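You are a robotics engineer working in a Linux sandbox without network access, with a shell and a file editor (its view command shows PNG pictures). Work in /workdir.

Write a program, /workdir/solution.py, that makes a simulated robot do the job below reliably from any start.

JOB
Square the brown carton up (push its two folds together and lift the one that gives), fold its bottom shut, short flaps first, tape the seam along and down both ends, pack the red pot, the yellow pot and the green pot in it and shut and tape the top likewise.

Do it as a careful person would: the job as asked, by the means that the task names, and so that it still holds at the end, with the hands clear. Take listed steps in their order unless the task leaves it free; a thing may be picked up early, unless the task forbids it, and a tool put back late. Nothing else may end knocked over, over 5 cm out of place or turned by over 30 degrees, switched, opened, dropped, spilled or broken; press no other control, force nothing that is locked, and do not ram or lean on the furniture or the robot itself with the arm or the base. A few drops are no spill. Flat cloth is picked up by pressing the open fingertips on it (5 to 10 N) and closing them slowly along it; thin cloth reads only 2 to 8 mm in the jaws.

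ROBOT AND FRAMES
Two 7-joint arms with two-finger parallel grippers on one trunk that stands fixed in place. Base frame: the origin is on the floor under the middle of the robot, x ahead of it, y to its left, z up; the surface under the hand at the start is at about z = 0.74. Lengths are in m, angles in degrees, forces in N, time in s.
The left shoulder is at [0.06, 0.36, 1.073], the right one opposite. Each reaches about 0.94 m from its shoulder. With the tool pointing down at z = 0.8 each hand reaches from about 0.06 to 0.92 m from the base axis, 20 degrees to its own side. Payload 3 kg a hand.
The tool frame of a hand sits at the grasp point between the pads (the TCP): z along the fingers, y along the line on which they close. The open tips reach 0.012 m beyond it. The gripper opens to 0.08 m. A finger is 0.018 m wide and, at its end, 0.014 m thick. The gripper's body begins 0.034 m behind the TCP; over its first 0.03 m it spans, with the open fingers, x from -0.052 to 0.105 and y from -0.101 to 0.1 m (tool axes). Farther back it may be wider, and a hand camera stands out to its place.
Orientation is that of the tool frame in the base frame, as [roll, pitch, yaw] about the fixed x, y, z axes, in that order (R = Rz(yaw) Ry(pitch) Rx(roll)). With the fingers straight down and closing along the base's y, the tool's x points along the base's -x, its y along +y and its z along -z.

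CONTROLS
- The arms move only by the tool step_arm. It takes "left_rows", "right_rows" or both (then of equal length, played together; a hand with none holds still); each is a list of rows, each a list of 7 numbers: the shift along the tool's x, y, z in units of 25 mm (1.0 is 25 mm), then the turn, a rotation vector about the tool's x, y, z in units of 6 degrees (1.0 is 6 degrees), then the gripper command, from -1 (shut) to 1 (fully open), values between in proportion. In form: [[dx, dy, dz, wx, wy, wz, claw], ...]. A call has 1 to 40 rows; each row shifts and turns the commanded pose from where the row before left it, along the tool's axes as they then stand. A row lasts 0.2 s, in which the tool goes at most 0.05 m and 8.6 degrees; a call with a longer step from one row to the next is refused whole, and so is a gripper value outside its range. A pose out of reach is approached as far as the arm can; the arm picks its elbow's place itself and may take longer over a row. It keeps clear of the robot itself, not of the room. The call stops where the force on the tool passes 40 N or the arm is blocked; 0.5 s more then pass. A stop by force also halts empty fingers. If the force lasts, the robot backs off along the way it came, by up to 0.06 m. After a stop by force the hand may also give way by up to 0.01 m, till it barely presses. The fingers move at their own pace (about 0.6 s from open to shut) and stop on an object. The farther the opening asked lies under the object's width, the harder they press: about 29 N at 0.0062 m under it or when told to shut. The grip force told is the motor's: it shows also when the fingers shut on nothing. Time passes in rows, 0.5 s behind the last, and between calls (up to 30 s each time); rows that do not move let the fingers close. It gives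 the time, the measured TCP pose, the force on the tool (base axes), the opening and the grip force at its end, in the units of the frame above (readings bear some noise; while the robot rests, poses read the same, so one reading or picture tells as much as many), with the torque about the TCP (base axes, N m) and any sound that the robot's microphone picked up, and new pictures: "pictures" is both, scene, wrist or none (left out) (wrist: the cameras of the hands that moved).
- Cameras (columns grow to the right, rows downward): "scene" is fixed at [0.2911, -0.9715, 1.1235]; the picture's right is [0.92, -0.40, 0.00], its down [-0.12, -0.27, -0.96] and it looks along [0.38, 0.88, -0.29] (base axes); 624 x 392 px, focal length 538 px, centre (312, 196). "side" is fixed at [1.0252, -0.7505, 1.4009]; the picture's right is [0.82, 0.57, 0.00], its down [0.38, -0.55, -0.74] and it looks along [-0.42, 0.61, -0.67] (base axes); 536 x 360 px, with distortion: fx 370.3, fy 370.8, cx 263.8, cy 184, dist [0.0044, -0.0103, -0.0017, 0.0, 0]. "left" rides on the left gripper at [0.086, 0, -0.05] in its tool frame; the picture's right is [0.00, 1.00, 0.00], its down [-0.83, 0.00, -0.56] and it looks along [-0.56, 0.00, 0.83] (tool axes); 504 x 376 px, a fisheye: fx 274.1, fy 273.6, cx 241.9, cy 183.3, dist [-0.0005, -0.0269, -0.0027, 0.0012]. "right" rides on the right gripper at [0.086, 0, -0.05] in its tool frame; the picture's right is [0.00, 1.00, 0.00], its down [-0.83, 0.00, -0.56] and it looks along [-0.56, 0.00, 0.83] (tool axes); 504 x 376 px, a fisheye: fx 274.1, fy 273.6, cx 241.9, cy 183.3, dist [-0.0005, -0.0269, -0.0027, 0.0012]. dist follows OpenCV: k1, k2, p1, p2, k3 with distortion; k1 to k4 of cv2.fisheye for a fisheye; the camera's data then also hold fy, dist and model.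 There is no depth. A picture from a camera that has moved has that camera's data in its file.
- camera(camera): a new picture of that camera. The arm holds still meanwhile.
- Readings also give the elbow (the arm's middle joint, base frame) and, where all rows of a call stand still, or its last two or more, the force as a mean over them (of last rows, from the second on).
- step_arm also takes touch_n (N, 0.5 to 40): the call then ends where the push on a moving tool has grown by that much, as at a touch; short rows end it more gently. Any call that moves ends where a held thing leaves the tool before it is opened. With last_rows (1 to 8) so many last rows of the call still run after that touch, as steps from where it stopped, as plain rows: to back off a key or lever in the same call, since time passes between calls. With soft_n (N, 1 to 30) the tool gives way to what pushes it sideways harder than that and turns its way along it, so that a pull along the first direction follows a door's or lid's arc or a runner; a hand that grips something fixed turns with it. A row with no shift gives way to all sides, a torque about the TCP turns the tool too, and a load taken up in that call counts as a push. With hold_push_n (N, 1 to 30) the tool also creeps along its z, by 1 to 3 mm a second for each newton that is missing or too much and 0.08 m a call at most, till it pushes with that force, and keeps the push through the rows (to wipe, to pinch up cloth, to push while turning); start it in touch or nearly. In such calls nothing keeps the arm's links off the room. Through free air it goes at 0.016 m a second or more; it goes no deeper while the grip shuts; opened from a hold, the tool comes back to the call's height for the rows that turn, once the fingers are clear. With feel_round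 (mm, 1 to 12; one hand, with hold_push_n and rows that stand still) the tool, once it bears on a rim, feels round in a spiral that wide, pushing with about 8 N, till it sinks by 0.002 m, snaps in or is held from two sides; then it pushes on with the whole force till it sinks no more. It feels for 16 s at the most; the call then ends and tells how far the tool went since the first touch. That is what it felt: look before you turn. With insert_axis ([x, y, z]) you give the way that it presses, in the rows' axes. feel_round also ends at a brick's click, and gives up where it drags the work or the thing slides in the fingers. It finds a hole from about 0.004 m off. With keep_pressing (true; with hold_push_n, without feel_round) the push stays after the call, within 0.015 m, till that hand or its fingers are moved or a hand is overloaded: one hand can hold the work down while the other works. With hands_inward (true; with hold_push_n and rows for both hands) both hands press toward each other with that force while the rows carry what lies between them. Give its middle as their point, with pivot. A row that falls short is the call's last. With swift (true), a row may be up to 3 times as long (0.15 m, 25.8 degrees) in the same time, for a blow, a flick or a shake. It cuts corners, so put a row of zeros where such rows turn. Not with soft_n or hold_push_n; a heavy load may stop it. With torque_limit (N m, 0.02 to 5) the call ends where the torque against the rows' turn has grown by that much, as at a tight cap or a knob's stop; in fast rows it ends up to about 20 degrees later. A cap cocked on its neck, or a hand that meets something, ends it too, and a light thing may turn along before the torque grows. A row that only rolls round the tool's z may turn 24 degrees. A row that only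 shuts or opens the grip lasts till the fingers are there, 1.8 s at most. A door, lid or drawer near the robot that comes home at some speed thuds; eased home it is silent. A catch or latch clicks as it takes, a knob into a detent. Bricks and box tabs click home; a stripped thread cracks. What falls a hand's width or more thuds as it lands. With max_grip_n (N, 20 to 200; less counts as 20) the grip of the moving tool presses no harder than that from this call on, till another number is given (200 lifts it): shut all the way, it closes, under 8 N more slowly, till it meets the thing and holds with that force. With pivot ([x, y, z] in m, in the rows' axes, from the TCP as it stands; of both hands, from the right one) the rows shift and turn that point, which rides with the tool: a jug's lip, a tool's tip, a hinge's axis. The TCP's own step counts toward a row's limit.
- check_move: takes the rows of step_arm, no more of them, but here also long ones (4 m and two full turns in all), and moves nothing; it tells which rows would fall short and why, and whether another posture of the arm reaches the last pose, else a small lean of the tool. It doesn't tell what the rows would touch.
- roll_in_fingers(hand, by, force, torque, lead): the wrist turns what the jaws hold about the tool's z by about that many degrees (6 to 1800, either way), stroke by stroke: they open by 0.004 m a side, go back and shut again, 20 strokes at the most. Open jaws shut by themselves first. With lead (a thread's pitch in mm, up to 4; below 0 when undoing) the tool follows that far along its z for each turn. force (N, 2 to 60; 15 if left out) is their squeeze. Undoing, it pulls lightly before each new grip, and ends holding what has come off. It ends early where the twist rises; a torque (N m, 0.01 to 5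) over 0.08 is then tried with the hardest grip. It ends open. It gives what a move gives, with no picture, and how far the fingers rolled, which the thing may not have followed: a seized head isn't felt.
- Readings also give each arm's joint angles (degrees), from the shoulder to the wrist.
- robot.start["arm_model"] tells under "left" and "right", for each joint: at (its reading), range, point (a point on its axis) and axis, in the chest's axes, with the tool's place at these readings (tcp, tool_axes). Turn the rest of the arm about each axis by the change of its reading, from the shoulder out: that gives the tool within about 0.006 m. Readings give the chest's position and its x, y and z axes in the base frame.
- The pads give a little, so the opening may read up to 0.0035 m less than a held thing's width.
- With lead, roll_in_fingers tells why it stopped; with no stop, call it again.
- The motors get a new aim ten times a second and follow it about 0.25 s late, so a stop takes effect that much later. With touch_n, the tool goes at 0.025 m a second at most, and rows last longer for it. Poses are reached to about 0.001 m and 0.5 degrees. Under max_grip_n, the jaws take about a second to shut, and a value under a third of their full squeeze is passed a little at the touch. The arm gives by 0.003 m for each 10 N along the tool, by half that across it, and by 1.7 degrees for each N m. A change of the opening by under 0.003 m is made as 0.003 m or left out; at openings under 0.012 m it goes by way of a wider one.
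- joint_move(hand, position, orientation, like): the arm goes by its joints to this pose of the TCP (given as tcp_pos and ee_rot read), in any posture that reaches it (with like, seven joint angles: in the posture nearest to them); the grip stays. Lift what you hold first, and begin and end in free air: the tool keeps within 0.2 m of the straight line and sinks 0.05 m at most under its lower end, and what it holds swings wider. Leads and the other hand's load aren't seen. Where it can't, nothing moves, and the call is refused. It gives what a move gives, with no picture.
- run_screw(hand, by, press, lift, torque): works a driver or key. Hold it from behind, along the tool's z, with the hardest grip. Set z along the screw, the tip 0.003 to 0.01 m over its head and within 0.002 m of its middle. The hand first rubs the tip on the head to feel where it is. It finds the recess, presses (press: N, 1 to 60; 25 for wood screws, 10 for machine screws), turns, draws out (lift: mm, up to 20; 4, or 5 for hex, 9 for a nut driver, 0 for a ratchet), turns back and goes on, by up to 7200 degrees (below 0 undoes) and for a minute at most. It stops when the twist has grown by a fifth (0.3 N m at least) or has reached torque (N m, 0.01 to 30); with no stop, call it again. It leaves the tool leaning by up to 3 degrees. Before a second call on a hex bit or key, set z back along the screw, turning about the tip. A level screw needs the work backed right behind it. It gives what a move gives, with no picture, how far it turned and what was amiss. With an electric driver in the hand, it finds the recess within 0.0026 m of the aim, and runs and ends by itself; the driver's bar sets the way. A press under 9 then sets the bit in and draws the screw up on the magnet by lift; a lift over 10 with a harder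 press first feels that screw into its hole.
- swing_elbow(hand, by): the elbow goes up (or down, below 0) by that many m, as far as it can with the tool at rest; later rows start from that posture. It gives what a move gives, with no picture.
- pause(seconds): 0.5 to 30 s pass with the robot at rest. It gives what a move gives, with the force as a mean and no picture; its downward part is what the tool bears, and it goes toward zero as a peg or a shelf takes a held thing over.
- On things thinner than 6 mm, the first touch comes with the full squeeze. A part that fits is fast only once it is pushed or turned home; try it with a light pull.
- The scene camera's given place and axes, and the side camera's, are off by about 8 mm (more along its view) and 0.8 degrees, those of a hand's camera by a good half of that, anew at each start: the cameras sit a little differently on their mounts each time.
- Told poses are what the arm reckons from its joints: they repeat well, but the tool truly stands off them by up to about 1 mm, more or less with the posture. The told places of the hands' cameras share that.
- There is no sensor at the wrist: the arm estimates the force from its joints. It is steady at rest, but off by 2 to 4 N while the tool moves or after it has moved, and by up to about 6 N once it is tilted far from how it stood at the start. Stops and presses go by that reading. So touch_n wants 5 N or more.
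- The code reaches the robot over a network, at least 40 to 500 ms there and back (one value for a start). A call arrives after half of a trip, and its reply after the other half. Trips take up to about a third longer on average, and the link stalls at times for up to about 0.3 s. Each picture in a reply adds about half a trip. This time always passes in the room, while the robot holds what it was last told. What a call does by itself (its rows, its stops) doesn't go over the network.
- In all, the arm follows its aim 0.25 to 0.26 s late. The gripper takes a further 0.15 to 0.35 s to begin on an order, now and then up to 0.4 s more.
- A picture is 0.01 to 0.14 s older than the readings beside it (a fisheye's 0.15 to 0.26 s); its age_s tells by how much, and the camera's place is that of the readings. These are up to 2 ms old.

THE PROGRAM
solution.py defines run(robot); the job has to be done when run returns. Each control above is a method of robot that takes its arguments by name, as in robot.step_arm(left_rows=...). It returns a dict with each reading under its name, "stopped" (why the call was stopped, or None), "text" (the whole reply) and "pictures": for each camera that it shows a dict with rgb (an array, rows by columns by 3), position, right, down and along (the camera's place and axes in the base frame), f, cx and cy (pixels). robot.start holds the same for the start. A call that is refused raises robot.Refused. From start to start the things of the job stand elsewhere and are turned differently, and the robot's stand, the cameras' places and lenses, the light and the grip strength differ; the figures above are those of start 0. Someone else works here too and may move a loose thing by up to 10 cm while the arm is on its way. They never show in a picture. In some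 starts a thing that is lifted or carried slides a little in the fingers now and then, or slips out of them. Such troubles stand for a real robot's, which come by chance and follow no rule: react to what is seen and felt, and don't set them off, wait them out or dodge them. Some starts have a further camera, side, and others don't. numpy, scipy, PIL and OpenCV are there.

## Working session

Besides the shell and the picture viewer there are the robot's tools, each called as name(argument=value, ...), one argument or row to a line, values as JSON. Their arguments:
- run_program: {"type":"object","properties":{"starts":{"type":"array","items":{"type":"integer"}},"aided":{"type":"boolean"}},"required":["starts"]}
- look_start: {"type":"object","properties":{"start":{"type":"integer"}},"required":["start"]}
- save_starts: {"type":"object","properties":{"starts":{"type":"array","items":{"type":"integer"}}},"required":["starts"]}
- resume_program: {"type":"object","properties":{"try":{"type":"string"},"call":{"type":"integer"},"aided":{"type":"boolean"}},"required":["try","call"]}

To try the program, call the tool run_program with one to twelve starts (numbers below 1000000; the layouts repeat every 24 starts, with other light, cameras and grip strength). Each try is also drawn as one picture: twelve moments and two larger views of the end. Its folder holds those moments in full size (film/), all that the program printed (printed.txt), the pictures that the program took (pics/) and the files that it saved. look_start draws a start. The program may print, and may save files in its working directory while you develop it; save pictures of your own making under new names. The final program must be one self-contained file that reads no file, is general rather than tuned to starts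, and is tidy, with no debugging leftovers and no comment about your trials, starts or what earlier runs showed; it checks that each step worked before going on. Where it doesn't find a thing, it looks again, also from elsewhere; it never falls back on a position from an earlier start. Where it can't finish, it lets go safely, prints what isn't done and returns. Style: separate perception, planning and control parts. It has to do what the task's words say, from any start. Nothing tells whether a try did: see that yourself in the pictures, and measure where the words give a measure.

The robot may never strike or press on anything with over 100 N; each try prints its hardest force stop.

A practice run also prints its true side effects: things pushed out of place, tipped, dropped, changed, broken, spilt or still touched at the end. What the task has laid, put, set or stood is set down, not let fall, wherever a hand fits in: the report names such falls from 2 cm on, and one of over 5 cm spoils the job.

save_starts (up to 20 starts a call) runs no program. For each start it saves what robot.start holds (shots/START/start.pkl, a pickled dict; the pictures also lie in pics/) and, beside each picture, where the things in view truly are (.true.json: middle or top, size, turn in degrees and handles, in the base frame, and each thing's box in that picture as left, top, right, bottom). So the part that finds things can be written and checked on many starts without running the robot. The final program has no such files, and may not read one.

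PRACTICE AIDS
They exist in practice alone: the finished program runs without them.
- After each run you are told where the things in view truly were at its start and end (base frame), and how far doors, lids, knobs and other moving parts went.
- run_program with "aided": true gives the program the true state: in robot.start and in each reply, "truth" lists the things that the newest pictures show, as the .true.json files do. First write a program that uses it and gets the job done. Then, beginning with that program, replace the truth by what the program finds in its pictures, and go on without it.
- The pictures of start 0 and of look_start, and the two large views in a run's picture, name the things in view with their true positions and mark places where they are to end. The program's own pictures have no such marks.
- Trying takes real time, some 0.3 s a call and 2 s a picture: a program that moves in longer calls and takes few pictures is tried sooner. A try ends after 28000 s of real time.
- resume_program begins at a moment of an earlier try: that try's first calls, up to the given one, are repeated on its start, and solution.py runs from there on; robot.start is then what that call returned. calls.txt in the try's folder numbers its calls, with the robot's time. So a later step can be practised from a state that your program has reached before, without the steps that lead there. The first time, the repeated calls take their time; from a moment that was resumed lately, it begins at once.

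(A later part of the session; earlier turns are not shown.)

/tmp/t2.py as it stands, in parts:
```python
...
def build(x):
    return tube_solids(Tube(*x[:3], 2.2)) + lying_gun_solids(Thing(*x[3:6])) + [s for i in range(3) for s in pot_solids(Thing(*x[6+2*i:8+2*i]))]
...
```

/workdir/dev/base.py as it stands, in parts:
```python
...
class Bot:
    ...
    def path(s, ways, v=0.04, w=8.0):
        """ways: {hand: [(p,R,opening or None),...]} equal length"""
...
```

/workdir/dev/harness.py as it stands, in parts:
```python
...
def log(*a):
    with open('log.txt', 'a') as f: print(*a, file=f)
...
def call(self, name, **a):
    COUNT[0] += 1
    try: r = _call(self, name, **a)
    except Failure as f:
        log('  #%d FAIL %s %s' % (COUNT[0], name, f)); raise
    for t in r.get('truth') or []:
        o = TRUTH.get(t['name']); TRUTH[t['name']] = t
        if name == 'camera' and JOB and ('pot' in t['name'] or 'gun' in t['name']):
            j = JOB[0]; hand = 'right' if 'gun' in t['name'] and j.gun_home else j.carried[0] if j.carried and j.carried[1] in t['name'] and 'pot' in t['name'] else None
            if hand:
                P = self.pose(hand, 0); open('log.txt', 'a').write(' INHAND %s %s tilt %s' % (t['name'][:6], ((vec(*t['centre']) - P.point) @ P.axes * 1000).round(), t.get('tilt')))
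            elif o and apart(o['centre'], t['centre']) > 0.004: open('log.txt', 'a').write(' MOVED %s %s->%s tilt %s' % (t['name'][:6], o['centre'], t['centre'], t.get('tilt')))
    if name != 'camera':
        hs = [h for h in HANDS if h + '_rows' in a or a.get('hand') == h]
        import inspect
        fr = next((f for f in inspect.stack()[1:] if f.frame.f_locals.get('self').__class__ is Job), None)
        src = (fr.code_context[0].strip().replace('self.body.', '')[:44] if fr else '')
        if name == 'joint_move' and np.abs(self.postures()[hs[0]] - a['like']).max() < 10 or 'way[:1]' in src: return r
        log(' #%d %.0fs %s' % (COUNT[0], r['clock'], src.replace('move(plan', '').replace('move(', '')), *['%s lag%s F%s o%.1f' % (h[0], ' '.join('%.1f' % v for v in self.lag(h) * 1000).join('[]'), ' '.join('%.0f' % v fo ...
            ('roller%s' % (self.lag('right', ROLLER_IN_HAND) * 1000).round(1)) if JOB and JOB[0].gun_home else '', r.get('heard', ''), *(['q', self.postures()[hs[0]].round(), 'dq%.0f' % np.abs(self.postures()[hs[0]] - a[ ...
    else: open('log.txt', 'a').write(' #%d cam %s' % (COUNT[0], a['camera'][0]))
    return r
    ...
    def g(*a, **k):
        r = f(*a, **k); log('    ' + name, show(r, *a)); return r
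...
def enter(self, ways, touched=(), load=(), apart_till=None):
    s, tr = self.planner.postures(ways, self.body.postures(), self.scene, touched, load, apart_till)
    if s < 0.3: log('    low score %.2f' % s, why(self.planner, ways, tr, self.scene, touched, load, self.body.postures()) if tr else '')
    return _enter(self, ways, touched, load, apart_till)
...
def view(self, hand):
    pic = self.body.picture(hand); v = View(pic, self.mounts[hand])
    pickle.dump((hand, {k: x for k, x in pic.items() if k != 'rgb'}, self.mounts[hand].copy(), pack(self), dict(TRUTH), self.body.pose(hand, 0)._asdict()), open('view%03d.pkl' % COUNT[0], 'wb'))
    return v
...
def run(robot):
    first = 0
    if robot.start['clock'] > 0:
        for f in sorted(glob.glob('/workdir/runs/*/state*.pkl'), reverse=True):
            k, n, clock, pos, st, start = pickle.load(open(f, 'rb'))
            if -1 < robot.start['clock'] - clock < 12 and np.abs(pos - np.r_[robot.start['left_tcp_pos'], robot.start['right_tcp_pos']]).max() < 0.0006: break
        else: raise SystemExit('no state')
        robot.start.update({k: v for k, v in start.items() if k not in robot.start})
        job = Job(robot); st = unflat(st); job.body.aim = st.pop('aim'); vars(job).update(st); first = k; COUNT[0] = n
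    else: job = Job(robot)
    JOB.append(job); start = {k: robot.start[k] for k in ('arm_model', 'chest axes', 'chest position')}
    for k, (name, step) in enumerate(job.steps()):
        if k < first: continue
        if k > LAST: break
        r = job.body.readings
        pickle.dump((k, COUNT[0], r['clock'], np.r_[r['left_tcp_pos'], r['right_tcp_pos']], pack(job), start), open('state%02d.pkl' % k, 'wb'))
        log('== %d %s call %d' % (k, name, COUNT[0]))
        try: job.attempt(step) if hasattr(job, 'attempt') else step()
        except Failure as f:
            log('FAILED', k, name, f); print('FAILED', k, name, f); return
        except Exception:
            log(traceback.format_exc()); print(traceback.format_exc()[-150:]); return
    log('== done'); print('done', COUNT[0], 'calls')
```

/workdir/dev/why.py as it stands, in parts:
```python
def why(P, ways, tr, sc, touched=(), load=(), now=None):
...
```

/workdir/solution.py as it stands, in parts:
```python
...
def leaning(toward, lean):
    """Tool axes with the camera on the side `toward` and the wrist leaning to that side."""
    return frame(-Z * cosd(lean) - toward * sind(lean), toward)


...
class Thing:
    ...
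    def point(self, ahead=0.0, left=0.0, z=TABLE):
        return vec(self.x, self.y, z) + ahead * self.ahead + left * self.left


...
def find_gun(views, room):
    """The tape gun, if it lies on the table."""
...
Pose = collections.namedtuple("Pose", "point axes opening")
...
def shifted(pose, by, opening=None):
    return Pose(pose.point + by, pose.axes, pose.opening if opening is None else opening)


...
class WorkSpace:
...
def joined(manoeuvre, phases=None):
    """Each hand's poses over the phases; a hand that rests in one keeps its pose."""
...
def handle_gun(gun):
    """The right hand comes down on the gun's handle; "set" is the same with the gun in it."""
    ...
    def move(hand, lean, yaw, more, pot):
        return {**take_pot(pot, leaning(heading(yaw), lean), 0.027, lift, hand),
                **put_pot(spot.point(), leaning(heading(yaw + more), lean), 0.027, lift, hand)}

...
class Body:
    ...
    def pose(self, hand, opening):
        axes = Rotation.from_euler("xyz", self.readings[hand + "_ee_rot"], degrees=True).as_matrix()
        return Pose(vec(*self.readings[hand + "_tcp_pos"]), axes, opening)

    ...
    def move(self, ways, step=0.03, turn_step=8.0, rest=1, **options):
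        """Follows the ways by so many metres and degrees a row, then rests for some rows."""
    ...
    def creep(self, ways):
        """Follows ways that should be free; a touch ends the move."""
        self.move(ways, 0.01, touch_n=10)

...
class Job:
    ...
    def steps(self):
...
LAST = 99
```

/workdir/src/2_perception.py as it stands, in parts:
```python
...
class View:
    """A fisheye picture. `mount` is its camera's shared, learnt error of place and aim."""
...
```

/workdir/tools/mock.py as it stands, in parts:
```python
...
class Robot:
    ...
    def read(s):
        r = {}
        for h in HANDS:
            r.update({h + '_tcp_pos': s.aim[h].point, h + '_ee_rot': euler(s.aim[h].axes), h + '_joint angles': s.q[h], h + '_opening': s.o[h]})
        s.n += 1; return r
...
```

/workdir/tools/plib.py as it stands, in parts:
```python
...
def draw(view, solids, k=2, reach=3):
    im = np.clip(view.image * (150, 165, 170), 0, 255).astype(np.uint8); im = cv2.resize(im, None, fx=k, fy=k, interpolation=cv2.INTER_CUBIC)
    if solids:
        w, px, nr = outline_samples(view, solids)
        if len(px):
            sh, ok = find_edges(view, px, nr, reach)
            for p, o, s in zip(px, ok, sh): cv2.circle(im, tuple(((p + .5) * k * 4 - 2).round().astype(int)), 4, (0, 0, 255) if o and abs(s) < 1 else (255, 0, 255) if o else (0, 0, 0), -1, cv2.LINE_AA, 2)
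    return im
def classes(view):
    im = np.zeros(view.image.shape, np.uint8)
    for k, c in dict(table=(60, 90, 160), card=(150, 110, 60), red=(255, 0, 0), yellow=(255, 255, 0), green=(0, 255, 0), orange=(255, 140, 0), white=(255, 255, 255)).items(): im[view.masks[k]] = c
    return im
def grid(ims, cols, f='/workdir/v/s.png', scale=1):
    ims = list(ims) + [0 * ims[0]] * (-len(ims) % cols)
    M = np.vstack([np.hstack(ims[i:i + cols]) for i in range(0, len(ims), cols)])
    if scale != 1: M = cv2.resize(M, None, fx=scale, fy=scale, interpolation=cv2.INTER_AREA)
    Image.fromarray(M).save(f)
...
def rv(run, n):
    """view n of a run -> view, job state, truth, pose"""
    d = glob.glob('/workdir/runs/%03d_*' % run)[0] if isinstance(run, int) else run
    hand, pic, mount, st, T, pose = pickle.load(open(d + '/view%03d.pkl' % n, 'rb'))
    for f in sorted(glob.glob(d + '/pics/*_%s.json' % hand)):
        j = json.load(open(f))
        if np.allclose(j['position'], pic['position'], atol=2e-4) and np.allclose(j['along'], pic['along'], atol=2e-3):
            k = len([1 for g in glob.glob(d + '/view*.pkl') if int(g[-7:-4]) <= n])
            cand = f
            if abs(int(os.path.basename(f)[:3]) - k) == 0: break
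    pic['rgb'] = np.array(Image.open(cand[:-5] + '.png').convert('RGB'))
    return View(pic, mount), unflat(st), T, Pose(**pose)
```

```bash
cd /workdir && for s in 25 46 37 40 27 33; do echo "#### $s"; grep -B1 '^== 7 ' runs/056_start$s/log.txt | head -1 | cut -c1-230; done; grep -B1 '^== 7 ' runs/05[123]*/log.txt | cut -c1-250; sed -n '/^== 7 /,/^== 8/p' runs/053*/log.txt runs/052*/log.txt| cut -c1-200 | grep -E "far|rise|seam|round|down|cut|off"; ls runs/056_start25/film runs/056_start25/pics | head -30
```

```text
#### 25
 #198 cam l #199 cam r ov0.99    find_carton B(0.6607 -0.0575 -23.2 89.3 0.0 43/43 92/92) | front [0.693, 0.012, 0.866] yaw 157.0 tilt 90 M [ 0.6615 -0.058   0.917 ] bb=43 fb=42 lb=87 rb=87 rw=89
#### 46
 #173 cam l #174 cam r ov0.99    find_carton B(0.6160 -0.0595 -23.1 89.9 0.0 43/44 92/92) | front [0.648, 0.01, 0.866] yaw 157.0 tilt 90 M [ 0.6165 -0.0605  0.917 ] bb=43 fb=43 lb=87 rb=87 rw=89
#### 37
 #187 cam l #188 cam r ov0.97    find_carton B(0.6182 -0.0612 -23.8 88.8 0.0 41/45 92/92) | front [0.65, 0.01, 0.866] yaw 156.0 tilt 90 M [ 0.618 -0.06   0.917] bb=43 fb=43 lb=87 rb=88 rw=89
#### 40
 #185 cam l #186 cam r ov0.99    find_carton B(0.6147 -0.1033 -23.5 89.0 0.0 43/43 92/92) | front [0.646, -0.033, 0.866] yaw 157.0 tilt 90 M [ 0.6145 -0.103   0.917 ] bb=43 fb=42 lb=87 rb=87 rw=89
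#### 27
 #215 cam l #216 cam r ov0.99    find_carton B(0.5812 -0.0583 -23.7 89.6 0.0 44/43 92/92) | front [0.613, 0.011, 0.866] yaw 157.0 tilt 90 M [ 0.581 -0.059  0.917] bb=43 fb=43 lb=88 rb=88 rw=89
#### 33
 #232 cam l #233 cam r ov0.99    find_carton B(0.6154 -0.0624 -23.8 89.8 0.0 43/44 92/92) | front [0.647, 0.007, 0.866] yaw 156.0 tilt 90 M [ 0.6155 -0.063   0.917 ] bb=43 fb=43 lb=87 rb=87 rw=89
runs/051_start0/log.txt-    find_carton B(0.6264 -0.0915 -23.8 88.7 0.0 44/44 92/92) | front [0.659, -0.022, 0.866] yaw 156.0 tilt 90 M [ 0.6265 -0.0915  0.917 ] bb=44 bt=1 fb=43 ft=1 lb=88 lt=0 rb=88 rt=-0 rw=88
runs/051_start0/log.txt:== 7 tape the bottom call 163
--
runs/052_start0/log.txt:== 7 tape the bottom call 163
 #182 358s ["far"], 0.004) r lag[-1.7 1.8 -0.4] F[4 0 -4] o22.0 roller[-6.4  3.7  0.5] rip
 #183 367s joined(plan, ["rise", "begin"]), 0.005) r lag[-0.6 -0.5 -6.4] F[-0 3 17] o21.8 roller[-4.2  0.2 -6.4] rip, rip, rip, rip
 #184 369s hold["off"], rest=0) l lag[0.9 0.3 -0.5] F[0 -0 0] o70.0 roller[-3.3 -0.1 -6.4] 
 #185 373s ["seam"], 0.015) r lag[-0.9 -0.8 -5.9] F[-0 -1 13] o21.8 roller[-5.   0.1 -6.3] rip, rip, rip
 #190 391s joined(plan, ["round", "near"]), 0.005, r lag[0.8 -0.1 0.0] F[-0 2 -1] o21.8 roller[ 0.9 -0.3  0.3] 
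 #191 393s joined(plan, ["round", "near"]), 0.005, r lag[2.0 -1.2 -1.4] F[-6 4 -1] o21.8 roller[ 3.9 -1.7  0.8] rip
 #192 396s ["down"], 0.005) r lag[2.3 -1.6 -1.2] F[-6 3 0] o22.0 roller[ 3.8 -1.9  0.6] rip
 #193 402s ["cut"], 0.004, 3) r lag[2.2 -1.2 -0.8] F[-9 4 -1] o22.3 roller[ 4.1 -2.   0.1] snap
 #194 406s ["off"], 0.012) r lag[0.6 -0.2 -0.4] F[-2 3 -4] o22.3 roller[ 0.2 -0.2 -0.5] 
 #195 408s hold["off"]) l lag[0.2 -0.6 0.3] F[1 0 0] o79.9 roller[-0.2 -0.4 -0.6] 
 #202 426s ["off"]) r lag[0.4 0.4 -0.6] F[-2 2 -0] o59.9  
runs/056_start25/film:
00_0s.png
01_23s.png
02_43s.png
03_69s.png
04_95s.png
05_118s.png
06_148s.png
07_176s.png
08_226s.png
09_290s.png
10_346s.png
11_424s.png

runs/056_start25/pics:
000_left.json
000_left.png
000_right.json
000_right.png
000_scene.json
000_scene.png
000_side.json
000_side.png
002_left.json
002_left.png
003_right.json
003_right.png
007_left.json
007_left.png
011_left.json
```

```bash
cd /workdir && cat > dev/snap.py <<'EOF'
def run(robot):
    for c in ('scene', 'side', 'left', 'right'):
        try: r = robot.camera(camera=c)
        except robot.Refused: continue
        if c == 'scene':
            for t in r['truth']:
                if 'carton' in t['name'] or 'gun' in t['name']:
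                    if 'top' not in t['name']: print(t['name'][-20:], t.get('centre'), t.get('yaw'), t.get('tilt'), t.get('now'), t.get('pivot'))
    print(r['right_tcp_pos'], r['right_ee_rot'], r['right_wrist_force'], r['right_wrist_torque'])
EOF
cp dev/snap.py solution.py; sed -n 226,232p runs/056_start25/calls.txt | cut -c1-200
```

```text
226 359.2 s step_arm
227 367.8 s step_arm
228 369.4 s step_arm
229 371.7 s step_arm
230 376.0 s step_arm
231 377.6 s step_arm
232 379.7 s step_arm
```

resume_program(
  try="056_start25",
  call=228,
  aided=true,
)

```text
start 25: the program crashed; ended at 370 s after 4 calls; force stops 0; side effects: mail carton front bottom is still touched; mail gun is still touched; picture: runs/057_start25/film.png
truly, at the start (base frame, m): brown carton middle [0.736, -0.131, 0.742], turned -88.0 degrees; red pot middle [0.787, 0.044, 0.76], turned 31.0 degrees; brown carton inside top [0.692, -0.132, 0.818], turned -88.0 degrees; yellow pot middle [0.673, 0.036, 0.76], turned -179.0 degrees; green pot middle [0.786, 0.161, 0.76], turned 45.0 degrees; brown carton back bottom flap middle [0.654, -0.284, 0.751], turned to 0.0 degrees (shut 90.0, open 0.0); brown carton right bottom flap middle [0.659, -0.319, 0.744], turned to -0.0 degrees (shut 90.0, open 0.0); brown carton back wall middle [0.742, -0.28, 0.751], turned to 178.0 degrees (shut 90.0, open 0.0); brown carton right wall middle [0.744, -0.316, 0.744], turned to 2.0 degrees (shut 90.0, open 0.0); brown carton front bottom flap middle [0.647, -0.134, 0.742], turned to 0.0 degrees (shut 90.0, open 0.0); brown carton back top flap middle [0.831, -0.277, 0.751], turned to 0.0 degrees (shut 90.0, open 0.0); brown carton left bottom flap middle [0.65, -0.099, 0.748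], turned to 0.0 degrees (shut 90.0, open 0.0); brown carton right top flap middle [0.829, -0.312, 0.744], turned to -0.0 degrees (shut 90.0, open 0.0); brown carton left wall middle [0.735, -0.095, 0.748], turned to 2.0 degrees (shut 90.0, open 0.0); red tape gun middle [0.785, -0.493, 0.769], turned -10.0 degrees; brown carton front top flap middle [0.825, -0.127, 0.742], turned to 0.0 degrees (shut 90.0, open 0.0)
truly, at the end (base frame, m): brown carton middle [0.685, 0.012, 0.866], turned 158.0 degrees; red pot middle [0.859, 0.239, 0.76], turned 31.0 degrees; brown carton inside top [0.657, -0.059, 0.911], turned 158.0 degrees; yellow pot middle [0.62, 0.225, 0.76], turned -179.0 degrees; green pot middle [0.83, 0.15, 0.76], turned 90.0 degrees; brown carton front bottom flap middle [0.671, -0.023, 0.917], turned to 90.3 degrees (shut 90.0, open 0.0); red tape gun middle [0.454, 0.033, 1.024], turned -23.0 degrees; brown carton left bottom flap middle [0.724, -0.085, 0.913], turned to 90.0 degrees (shut 90.0, open 0.0); brown carton back bottom flap middle [0.64, -0.094, 0.917], turned to 90.2 degrees (shut 90.0, open 0.0); brown carton left wall middle [0.76, -0.1, 0.866], turned to 89.0 degrees (shut 90.0, open 0.0); brown carton front top flap middle [0.686, 0.013, 0.778], turned to -1.5 degrees (shut 90.0, open 0.0); brown carton back wall middle [0.626, -0.13, 0.866], turned to 91.0 degrees (shut 90.0, open 0.0); brown carton right wall middle [0.552, -0.017, 0.866], turned to 89.0 degrees (shut 90.0, open 0.0); brown carton left top flap middle [0.76, -0.1, 0.781], turned to 0.0 degrees (shut 90.0, open 0.0); brown carton back top flap middle [0.626, -0.129, 0.778], turned to 1.1 degrees (shut 90.0, open 0.0); brown carton right top flap middle [0.552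, -0.017, 0.781], turned to -0.0 degrees (shut 90.0, open 0.0)
truly, parts that move: brown carton back bottom flap turns from 90 (shut) to 0 (open) degrees: 0 at the start, -4.9 to 90.3 on the way, 90.2 at the end; brown carton right bottom flap turns from 90 (shut) to 0 (open) degrees: -0 at the start, -0 to 162.6 on the way, 90 at the end; brown carton back wall turns from 90 (shut) to 0 (open) degrees: 178 at the start, 45 to 178 on the way, 91 at the end; brown carton right wall turns from 90 (shut) to 0 (open) degrees: 2 at the start, 2 to 135.1 on the way, 89 at the end; brown carton front bottom flap turns from 90 (shut) to 0 (open) degrees: 0 at the start, -4.9 to 90.3 on the way, 90.3 at the end; brown carton back top flap turns from 90 (shut) to 0 (open) degrees: 0 at the start, -0.3 to 2.7 on the way, 1.1 at the end; brown carton left bottom flap turns from 90 (shut) to 0 (open) degrees: 0 at the start, 0 to 161.8 on the way, 90 at the end; brown carton right top flap turns from 90 (shut) to 0 (open) degrees: -0 at the start, -0 to -0 on the way, -0 at the end
brown carton [0.685, 0.012, 0.866] 158.0 90 None None
brown carton inside None 158.0 None None None
on front bottom flap [0.671, -0.023, 0.917] None None 90.3 [0.685, 0.012, 0.917]
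red tape gun [0.454, 0.033, 1.024] -23.0 90 None None
ton left bottom flap [0.724, -0.085, 0.913] None None 90.0 [0.76, -0.1, 0.913]
ton back bottom flap [0.64, -0.094, 0.917] None None 90.2 [0.626, -0.13, 0.917]
on right bottom flap [0.587, -0.032, 0.913] None None 90.0 [0.552, -0.017, 0.913]
own carton left wall [0.76, -0.1, 0.866] None None 89.0 [0.729, -0.169, 0.866]
own carton back wall [0.626, -0.13, 0.866] None None 91.0 [0.525, -0.087, 0.866]
wn carton right wall [0.552, -0.017, 0.866] None None 89.0 [0.582, 0.051, 0.866]
Traceback (most recent call last):
  File "solution.py", line 9, in run
    print(r['right_tcp_pos'], r['right_ee_rot'], r['right_wrist_force'], r['right_wrist_torque'])
          ~^^^^^^^^^^^^^^^^^
KeyError: 'right_tcp_pos'
```

```bash
cd /workdir && ls runs/057_start25/pics runs/057_start25/film | head -40; cat tools/mont.py tools/crop.py
```

```text
runs/057_start25/film:
00_0s.png
01_23s.png
02_43s.png
03_69s.png
04_89s.png
05_118s.png
06_140s.png
07_176s.png
08_214s.png
09_275s.png
10_326s.png
11_370s.png

runs/057_start25/pics:
267_scene.json
267_scene.png
268_side.json
268_side.png
269_left.json
269_left.png
270_right.json
270_right.png
import sys
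from PIL import Image, ImageDraw
out=sys.argv[1]; cols=int(sys.argv[2]); sc=float(sys.argv[3]); fs=sys.argv[4:]
ims=[Image.open(f).convert('RGB') for f in fs]
ims=[im.resize((int(im.width*sc),int(im.height*sc)),Image.LANCZOS) for im in ims]
w=max(i.width for i in ims); h=max(i.height for i in ims)
M=Image.new('RGB',(w*cols,h*((len(ims)+cols-1)//cols)))
for k,(im,f) in enumerate(zip(ims,fs)):
    M.paste(im,((k%cols)*w,(k//cols)*h)); ImageDraw.Draw(M).text(((k%cols)*w+3,(k//cols)*h+3),f.split('/')[-1],fill=(255,255,0))
M.save(out)
import sys
from PIL import Image, ImageDraw
out=sys.argv[1]; cols=int(sys.argv[2]); sc=float(sys.argv[3]); box=tuple(int(x) for x in sys.argv[4].split(',')); fs=sys.argv[5:]
w,h=int((box[2]-box[0])*sc),int((box[3]-box[1])*sc)
M=Image.new('RGB',(w*cols,h*((len(fs)+cols-1)//cols)))
for k,f in enumerate(fs):
    M.paste(Image.open(f).convert('RGB').crop(box).resize((w,h),Image.LANCZOS),((k%cols)*w,(k//cols)*h)); ImageDraw.Draw(M).text(((k%cols)*w+3,(k//cols)*h+3),f.split('/')[-1],fill=(255,255,0))
M.save(out)
```

```bash
cd /workdir && python3 tools/mont.py v/a.png 2 1.3 runs/057_start25/pics/*.png
```

```text
(no output)
```

View /workdir/v/a.png

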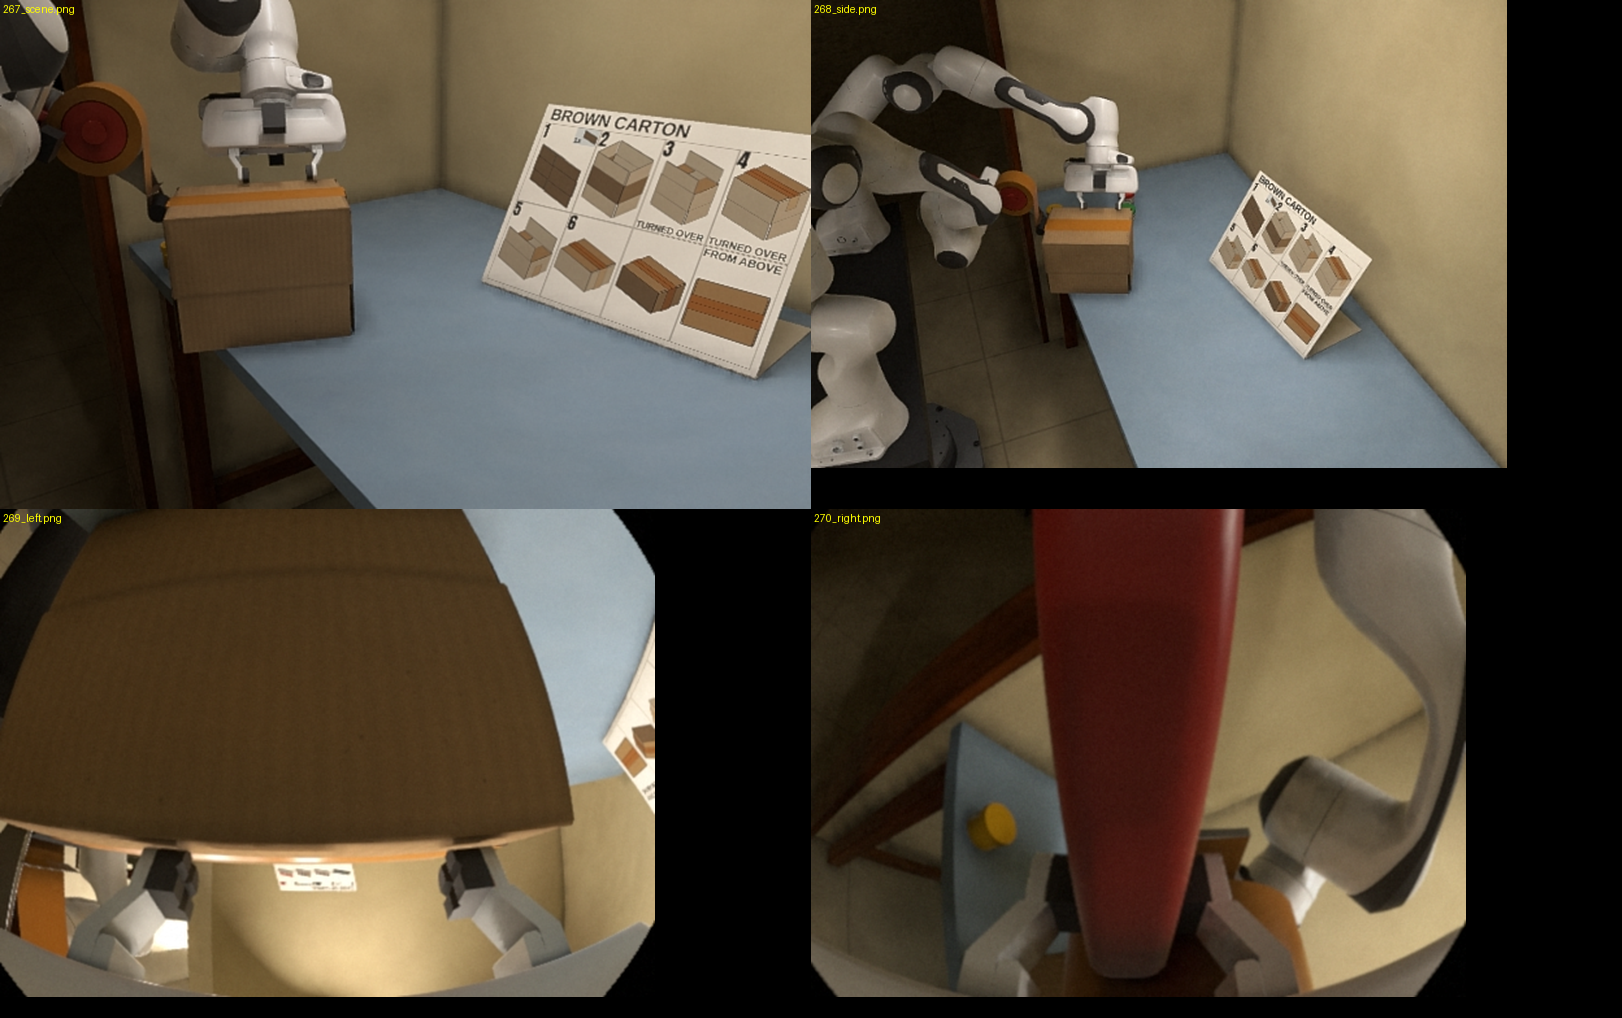

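```bash
cd /workdir && python3 tools/crop.py v/a.png 1 7 70,90,190,200 runs/057_start25/pics/267_scene.png
```

```text
(no output)
```

View /workdir/v/a.png

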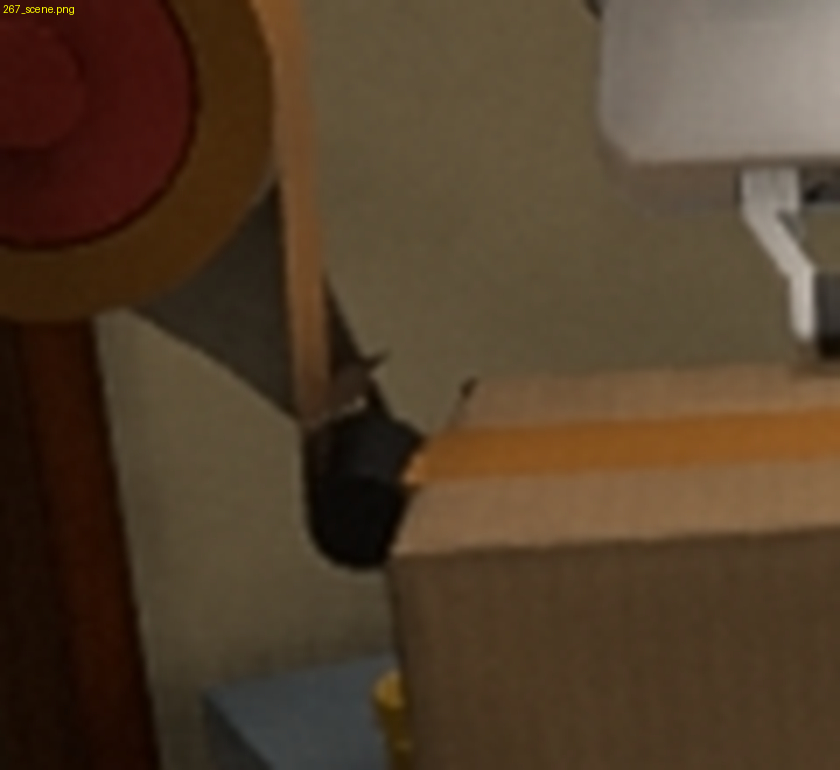

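```bash
cd /workdir && grep -n -B6 -A10 'held thing left' runs/056_start33/log.txt | cut -c1-220 | head -24; sed -n '/^== 10 /,$p' runs/056_start33/log.txt | cut -c1-220 | head -16; cat runs/056_start33/printed.txt | head -5 | cut -c1-300
```

```text
36- #72 cam l #73 cam r ov0.90    find_pot yellow T(0.6004 0.2038 0.0) | [0.601, 0.204, 0.76]
37- #74 cam l #75 cam r ov0.86    find_pot green T(0.8193 -0.0367 0.0) | [0.82, -0.036, 0.76]
38- #78 cam l ov0.97    find_pot green T(0.8200 -0.0382 0.0) | [0.82, -0.036, 0.76]
39- #79 119s creep(plan["grip"]) l lag[-0.2 -0.3 0.1] F[-1 2 -1] o74.0  
40- #80 121s grip(hand, 0) l lag[-0.1 -0.3 0.1] F[-1 2 -1] o54.0  
41- INHAND green  [-5.  0.  5.] tilt 0 #81 cam l #82 122s ["lift"], 0.025) l lag[0.0 -0.2 0.3] F[-1 1 -1] o54.0  
42: INHAND green  [-5.  0.  4.] tilt 0 #83 cam l  #84 FAIL step_arm a move was cut short: stopped in row 4 (left hand): the held thing left the tool; the commanded pose is now the measured one
43:!! TROUBLE a move was cut short: stopped in row 4 (left hand): the held thing left the tool; the commanded pose is now the measured one
44- #85 126s grip(hand, pose.opening) l lag[-0.1 0.0 0.0] F[-1 0 -0] o49.6  
45- #86 130s {hand: [back, shifted(back, np.clip(1.0 l lag[0.4 1.2 0.3] F[-0 1 -1] o49.6  
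46- #89 cam l #90 cam r ov1.00    find_carton T(0.6820 -0.1747 -109.4 2.3) | front [0.682, -0.174, 0.742] yaw -109.0 tilt 0 
47- #91 cam l #92 cam r ov0.65    find_gun None | [[0.6, -0.639, 0.769]] 10.0
48- #96 cam l #97 cam r ov0.92    find_gun T(0.6003 -0.6393 9.6) | [[0.6, -0.639, 0.769]] 10.0
49- #101 cam l #102 cam r ov0.82    find_pot red T(0.8837 0.0987 0.0) | [0.884, 0.1, 0.76]
50- #103 cam l #104 cam r ov0.91    find_pot yellow T(0.6006 0.2036 0.0) | [0.601, 0.204, 0.76]
51- #105 cam l #106 cam r ov0.83    find_pot green T(0.8308 -0.0213 0.0) | [0.831, -0.02, 0.76]
52- #107 cam l #108 cam r ov0.84    find_pot red T(0.8837 0.0986 0.0) | [0.884, 0.1, 0.76]
53- #109 cam l #110 cam r ov0.91    find_pot yellow T(0.6006 0.2036 0.0) | [0.601, 0.204, 0.76]
== 10 pack the red pot call 311
 #312 cam l #313 cam r ov0.85    find_pot red T(0.8842 0.0988 0.0) | [0.884, 0.1, 0.76]
    low score -0.03 [l j7 m1@8, l mob0.024@3, l link2-fixed 0.014@3 /9]
 #316 cam l ov0.97    find_pot red T(0.8846 0.0984 0.0) | [0.884, 0.1, 0.76]
 #317 544s creep(plan["grip"]) l lag[0.4 -0.3 0.0] F[-1 0 -1] o73.6  
 #318 546s grip(hand, 0) l lag[0.5 -0.1 -0.1] F[-1 0 -1] o54.0  
 INHAND red po [-9.  1. 12.] tilt 0 #319 cam l #320 549s ["lift"], 0.025) l lag[-0.1 0.2 0.3] F[-1 1 -2] o54.0  
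 INHAND red po [-8.  0. 12.] tilt 0 #321 cam l  #322 FAIL joint_move the robot refused a move: it found no way there; nothing moved
!! TROUBLE the robot refused a move: it found no way there; nothing moved
    low score -0.02 [l j7 m2@3, l mob0.022@3, l link2-fixed 0.016@3 /8]
 INHAND red po [-9. -0. 12.] tilt 0 #325 cam l #326 554s ["lower"], 0.015) l lag[0.4 -0.1 0.1] F[-0 1 -1] o54.0  
 #327 556s ["set"], 0.004) l lag[-0.1 0.4 0.0] F[-1 0 1] o54.0  
 #328 558s grip(hand, 0.068) l lag[-0.1 0.4 0.0] F[-0 1 1] o68.0  
 #329 560s ["off"], 0.02) l lag[-0.1 -0.3 0.0] F[-1 1 -2] o68.0  
 #332 cam l #333 cam r ov0.99    find_carton B(0.6179 -0.0559 -21.6 90.2 1.0 -53/-50 0/-0) | front [0.645, 0.017, 0.792] yaw -22.0 tilt 90 M [ 0.6175 -0.055   0.843 ] bb=90 bt=-52 fb=90 ft=-52 lb=90 rb=90 rw=89
 #334 cam l #335 cam r ov0.68    find_gun None | [[0.6, -0.639, 0.769]] 9.0
A move was cut short: stopped in row 4 (left hand): the held thing left the tool; the commanded pose is now the measured one.
The robot refused a move: it found no way there; nothing moved.
The robot refused a move: it found no way there; nothing moved.
The robot refused a move: it found no way there; nothing moved.
The robot refused a move: it found no way there; nothing moved.
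```

```bash
cd /workdir && cat > /tmp/a.py <<'EOF'
exec(open('/workdir/tools/plib.py').read())
def pics(d):
    """map call number -> png, by order"""
    calls = [l.split() for l in open(d + '/calls.txt')]
    return calls
d='/workdir/runs/056_start27'
print(sorted(os.listdir(d+'/pics'))[-150:-100:2]); print([l.strip() for l in open(d+'/calls.txt') if 'camera' in l][40:70]); print(sorted(glob.glob(d+'/view*'))[40:43], len(glob.glob(d+'/view*')), len(glob.glob(d+'/pics/*.png')))
EOF
python3 /tmp/a.py
```

```text
['224_right.json', '232_left.json', '233_right.json', '237_left.json', '238_right.json', '241_left.json', '242_right.json', '250_left.json', '251_right.json', '254_right.json', '257_right.json', '259_right.json', '263_left.json', '265_left.json', '270_right.json', '271_left.json', '294_right.json', '303_left.json', '304_right.json', '310_left.json', '311_right.json', '313_left.json', '314_right.json', '325_left.json', '326_right.json']
['99 121.6 s camera', '100 121.7 s camera', '101 121.9 s camera', '102 122.0 s camera', '103 122.3 s camera', '104 122.4 s camera', '107 126.0 s camera', '108 126.1 s camera', '110 131.1 s camera', '111 131.2 s camera', '117 139.7 s camera', '118 139.8 s camera', '121 143.2 s camera', '122 143.3 s camera', '124 148.4 s camera', '125 148.6 s camera', '131 156.5 s camera', '132 156.6 s camera', '135 160.0 s camera', '136 160.1 s camera', '138 165.1 s camera', '139 165.2 s camera', '145 172.6 s camera', '146 172.7 s camera', '150 179.6 s camera', '151 179.7 s camera', '153 184.6 s camera', '154 184.7 s camera', '167 230.0 s camera', '168 230.1 s camera']
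['/workdir/runs/056_start27/view099.pkl', '/workdir/runs/056_start27/view100.pkl', '/workdir/runs/056_start27/view101.pkl'] 154 158
```

```bash
cd /workdir && python3 - <<'EOF'
s=open('tools/plib.py').read()
i=s.index("    for f in sorted(glob.glob(d + '/pics/*_%s.json' % hand)):"); j=s.index("    return View(pic, mount), unflat")
s=s[:i]+'''    k = sorted(int(g[-7:-4]) for g in glob.glob(d + '/view*.pkl')).index(n)
    files = sorted((f for f in glob.glob(d + '/pics/*.png') if not os.path.basename(f).startswith('000_')), key=lambda f: int(os.path.basename(f).split('_')[0]))
    pic['rgb'] = np.array(Image.open(files[k]).convert('RGB'))
'''+s[j:]
s=s.replace("    d = glob.glob('/workdir/runs/%03d_*' % run)[0] if isinstance(run, int) else run","    d = glob.glob('/workdir/runs/%03d_*' % run)[0] if isinstance(run, int) else '/workdir/runs/%03d_start%d' % run")
open('tools/plib.py','w').write(s)
EOF
cat > /tmp/a.py <<'EOF'
exec(open('/workdir/tools/plib.py').read())
ims=[]
for r,ns in (((56,27),(222,224,234,255)),((56,25),(205,207,216,236))):
    vs=[rv(r,n)[0] for n in ns]
    ims+=[draw(v,None,1) for v in vs]
    ims+=[classes(v) for v in vs]
grid(ims,4,scale=0.7)
EOF
python3 /tmp/a.py
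```

```text
(no output)
```

View /workdir/v/s.png

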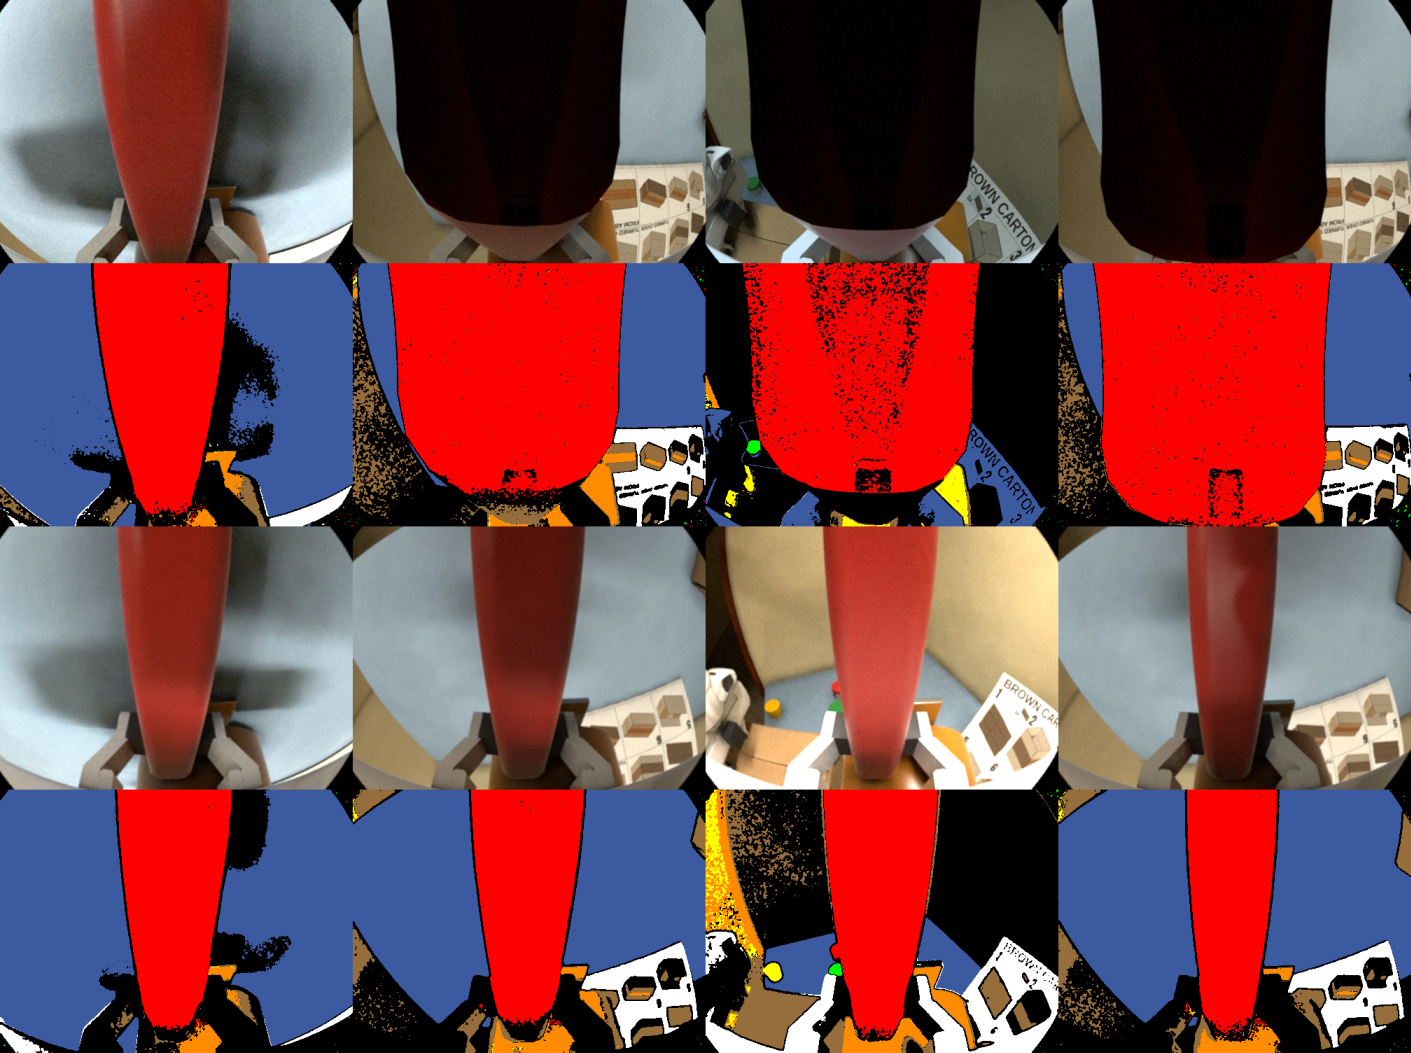

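```bash
cd /workdir
cat > build.sh <<'EOF'
#!/bin/bash
# ./build.sh dev [LAST]  -> harness build ; ./build.sh exp FILE -> harness + experiment(job) ; ./build.sh -> final
cd /workdir
if [ "$1" = dev ]; then (cat src/[1-5]_*.py dev/why.py dev/harness.py; echo "LAST = ${2:-99}") > solution.py
elif [ "$1" = exp ]; then (cat src/[1-5]_*.py dev/why.py dev/harness.py $2; echo "LAST = ${3:-99}") > solution.py
else cat src/[1-6]_*.py > solution.py; fi
python3 -m py_compile solution.py && wc -l solution.py
EOF
python3 - <<'EOF'
s=open('dev/harness.py').read()
s=s.replace("    for k, (name, step) in enumerate(job.steps()):","    if 'experiment' in globals() and not experiment(job): return\n    for k, (name, step) in enumerate(job.steps()):")
s=s.replace("r.get('heard', ''), *([","r.get('heard', ''), 'G%.0f' % r[hs[0] + '_finger_force'] if 'grip(' in src else '', *([")
open('dev/harness.py','w').write(s)
EOF
cat > dev/x1.py <<'EOF'
def experiment(job):
    b = job.body
    for u, z in ((0.052, 0.769), (0.052, 0.7555), (0.045, 0.7545), (0.052, 0.762), (0.056, 0.769)):
        log('--- u', u, 'z', z)
        plan = handle_gun(job.scene.gun)
        job.enter(joined(plan, ["over", "grip", "lift"]), ["gun"])
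        gun = job.scene.gun = find_gun([job.view("right")], job.scene.room)
        grip = Pose(gun.point(u, z=z), leaning(-gun.ahead, 0), 0.06)
        try: b.creep({'right': [shifted(grip, 0.04 * Z), grip]})
        except Failure: log('touch at', b.pose('right', 0).point); grip = b.aim['right']
        b.grip('right', 0); job.gun_home = gun
        job.view('right')
        b.move({'right': [shifted(grip, 0.08 * Z, 0)]}); log('torque', b.readings['right_wrist_torque'])
        job.view('right')
        b.move({'right': [shifted(grip, 0.12 * Z, 0), shifted(grip, 0.08 * Z, 0)] * 2})
        job.view('right')
        b.move({'right': [shifted(grip, 0.001 * Z, 0)]}, 0.01); b.grip('right', 0.06); job.gun_home = None
        b.move({'right': [shifted(grip, 0.12 * Z)]})
EOF
./build.sh exp dev/x1.py
```

```text
1942 solution.py
```

resume_program(
  try="056_start27",
  call=216,
  aided=true,
)

```text
start 27: the program ran to its end; ended at 419 s after 65 calls; force stops 0; side effects: none; picture: runs/058_start27/film.png
truly, at the start (base frame, m): brown carton middle [0.595, -0.156, 0.742], turned -111.0 degrees; red pot middle [0.57, 0.049, 0.76], turned -54.0 degrees; brown carton inside top [0.553, -0.14, 0.818], turned -111.0 degrees; yellow pot middle [0.621, 0.172, 0.76], turned -141.0 degrees; green pot middle [0.475, 0.218, 0.76], turned -13.0 degrees; brown carton back bottom flap middle [0.458, -0.263, 0.751], turned to 0.0 degrees (shut 90.0, open 0.0); brown carton front bottom flap middle [0.512, -0.124, 0.742], turned to 0.0 degrees (shut 90.0, open 0.0); brown carton back wall middle [0.54, -0.296, 0.751], turned to 178.0 degrees (shut 90.0, open 0.0); brown carton right bottom flap middle [0.448, -0.297, 0.744], turned to -0.0 degrees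 (shut 90.0, open 0.0); brown carton left bottom flap middle [0.529, -0.092, 0.748], turned to 0.0 degrees (shut 90.0, open 0.0); brown carton right wall middle [0.527, -0.328, 0.744], turned to 2.0 degrees (shut 90.0, open 0.0); brown carton left wall middle [0.608, -0.123, 0.748], turned to 2.0 degrees (shut 90.0, open 0.0); brown carton back top flap middle [0.623, -0.328, 0.751], turned to 0.0 degrees (shut 90.0, open 0.0); brown carton front top flap middle [0.678, -0.188, 0.742], turned to 0.0 degrees (shut 90.0, open 0.0); brown carton right top flap middle [0.607, -0.359, 0.744], turned to -0.0 degrees (shut 90.0, open 0.0); brown carton left top flap middle [0.687, -0.154, 0.748], turned to 0.0 degrees (shut 90.0, open 0.0)
truly, at the end (base frame, m): brown carton middle [0.613, 0.011, 0.866], turned 157.0 degrees; red pot middle [0.739, 0.14, 0.76], turned -54.0 degrees; brown carton inside top [0.583, -0.06, 0.911], turned 157.0 degrees; yellow pot middle [0.56, 0.215, 0.76], turned -141.0 degrees; green pot middle [0.47, 0.246, 0.76], turned -13.0 degrees; red tape gun middle [0.633, -0.592, 0.769], turned -1.0 degrees; brown carton front bottom flap middle [0.603, -0.013, 0.945], turned to 42.8 degrees (shut 90.0, open 0.0); brown carton right bottom flap middle [0.513, -0.03, 0.915], turned to 87.5 degrees (shut 90.0, open 0.0); brown carton back bottom flap middle [0.559, -0.105, 0.945], turned to 43.2 degrees (shut 90.0, open 0.0); brown carton right wall middle [0.478, -0.015, 0.866], turned to 88.8 degrees (shut 90.0, open 0.0); brown carton left bottom flap middle [0.649, -0.088, 0.915], turned to 87.5 degrees (shut 90.0, open 0.0); brown carton back wall middle [0.549, -0.129, 0.866], turned to 91.2 degrees (shut 90.0, open 0.0); brown carton right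 top flap middle [0.479, -0.014, 0.782], turned to -0.0 degrees (shut 90.0, open 0.0); brown carton left wall middle [0.684, -0.104, 0.866], turned to 88.8 degrees (shut 90.0, open 0.0); brown carton front top flap middle [0.613, 0.01, 0.778], turned to 0.6 degrees (shut 90.0, open 0.0); brown carton back top flap middle [0.549, -0.128, 0.778], turned to 1.5 degrees (shut 90.0, open 0.0)
truly, parts that move: brown carton back bottom flap turns from 90 (shut) to 0 (open) degrees: 0 at the start, -4.3 to 87.7 on the way, 43.2 at the end; brown carton front bottom flap turns from 90 (shut) to 0 (open) degrees: 0 at the start, -4.3 to 86.5 on the way, 42.8 at the end; brown carton back wall turns from 90 (shut) to 0 (open) degrees: 178 at the start, 45 to 178 on the way, 91.2 at the end; brown carton right bottom flap turns from 90 (shut) to 0 (open) degrees: -0 at the start, -0 to 158.5 on the way, 87.5 at the end; brown carton left bottom flap turns from 90 (shut) to 0 (open) degrees: 0 at the start, 0 to 163.8 on the way, 87.5 at the end; brown carton right wall turns from 90 (shut) to 0 (open) degrees: 2 at the start, 2 to 135.1 on the way, 88.8 at the end; brown carton left wall turns from 90 (shut) to 0 (open) degrees: 2 at the start, 2 to 135.1 on the way, 88.8 at the end; brown carton back top flap turns from 90 (shut) to 0 (open) degrees: 0 at the start, -0.4 to 1.5 on the way, 1.5 at the end
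```

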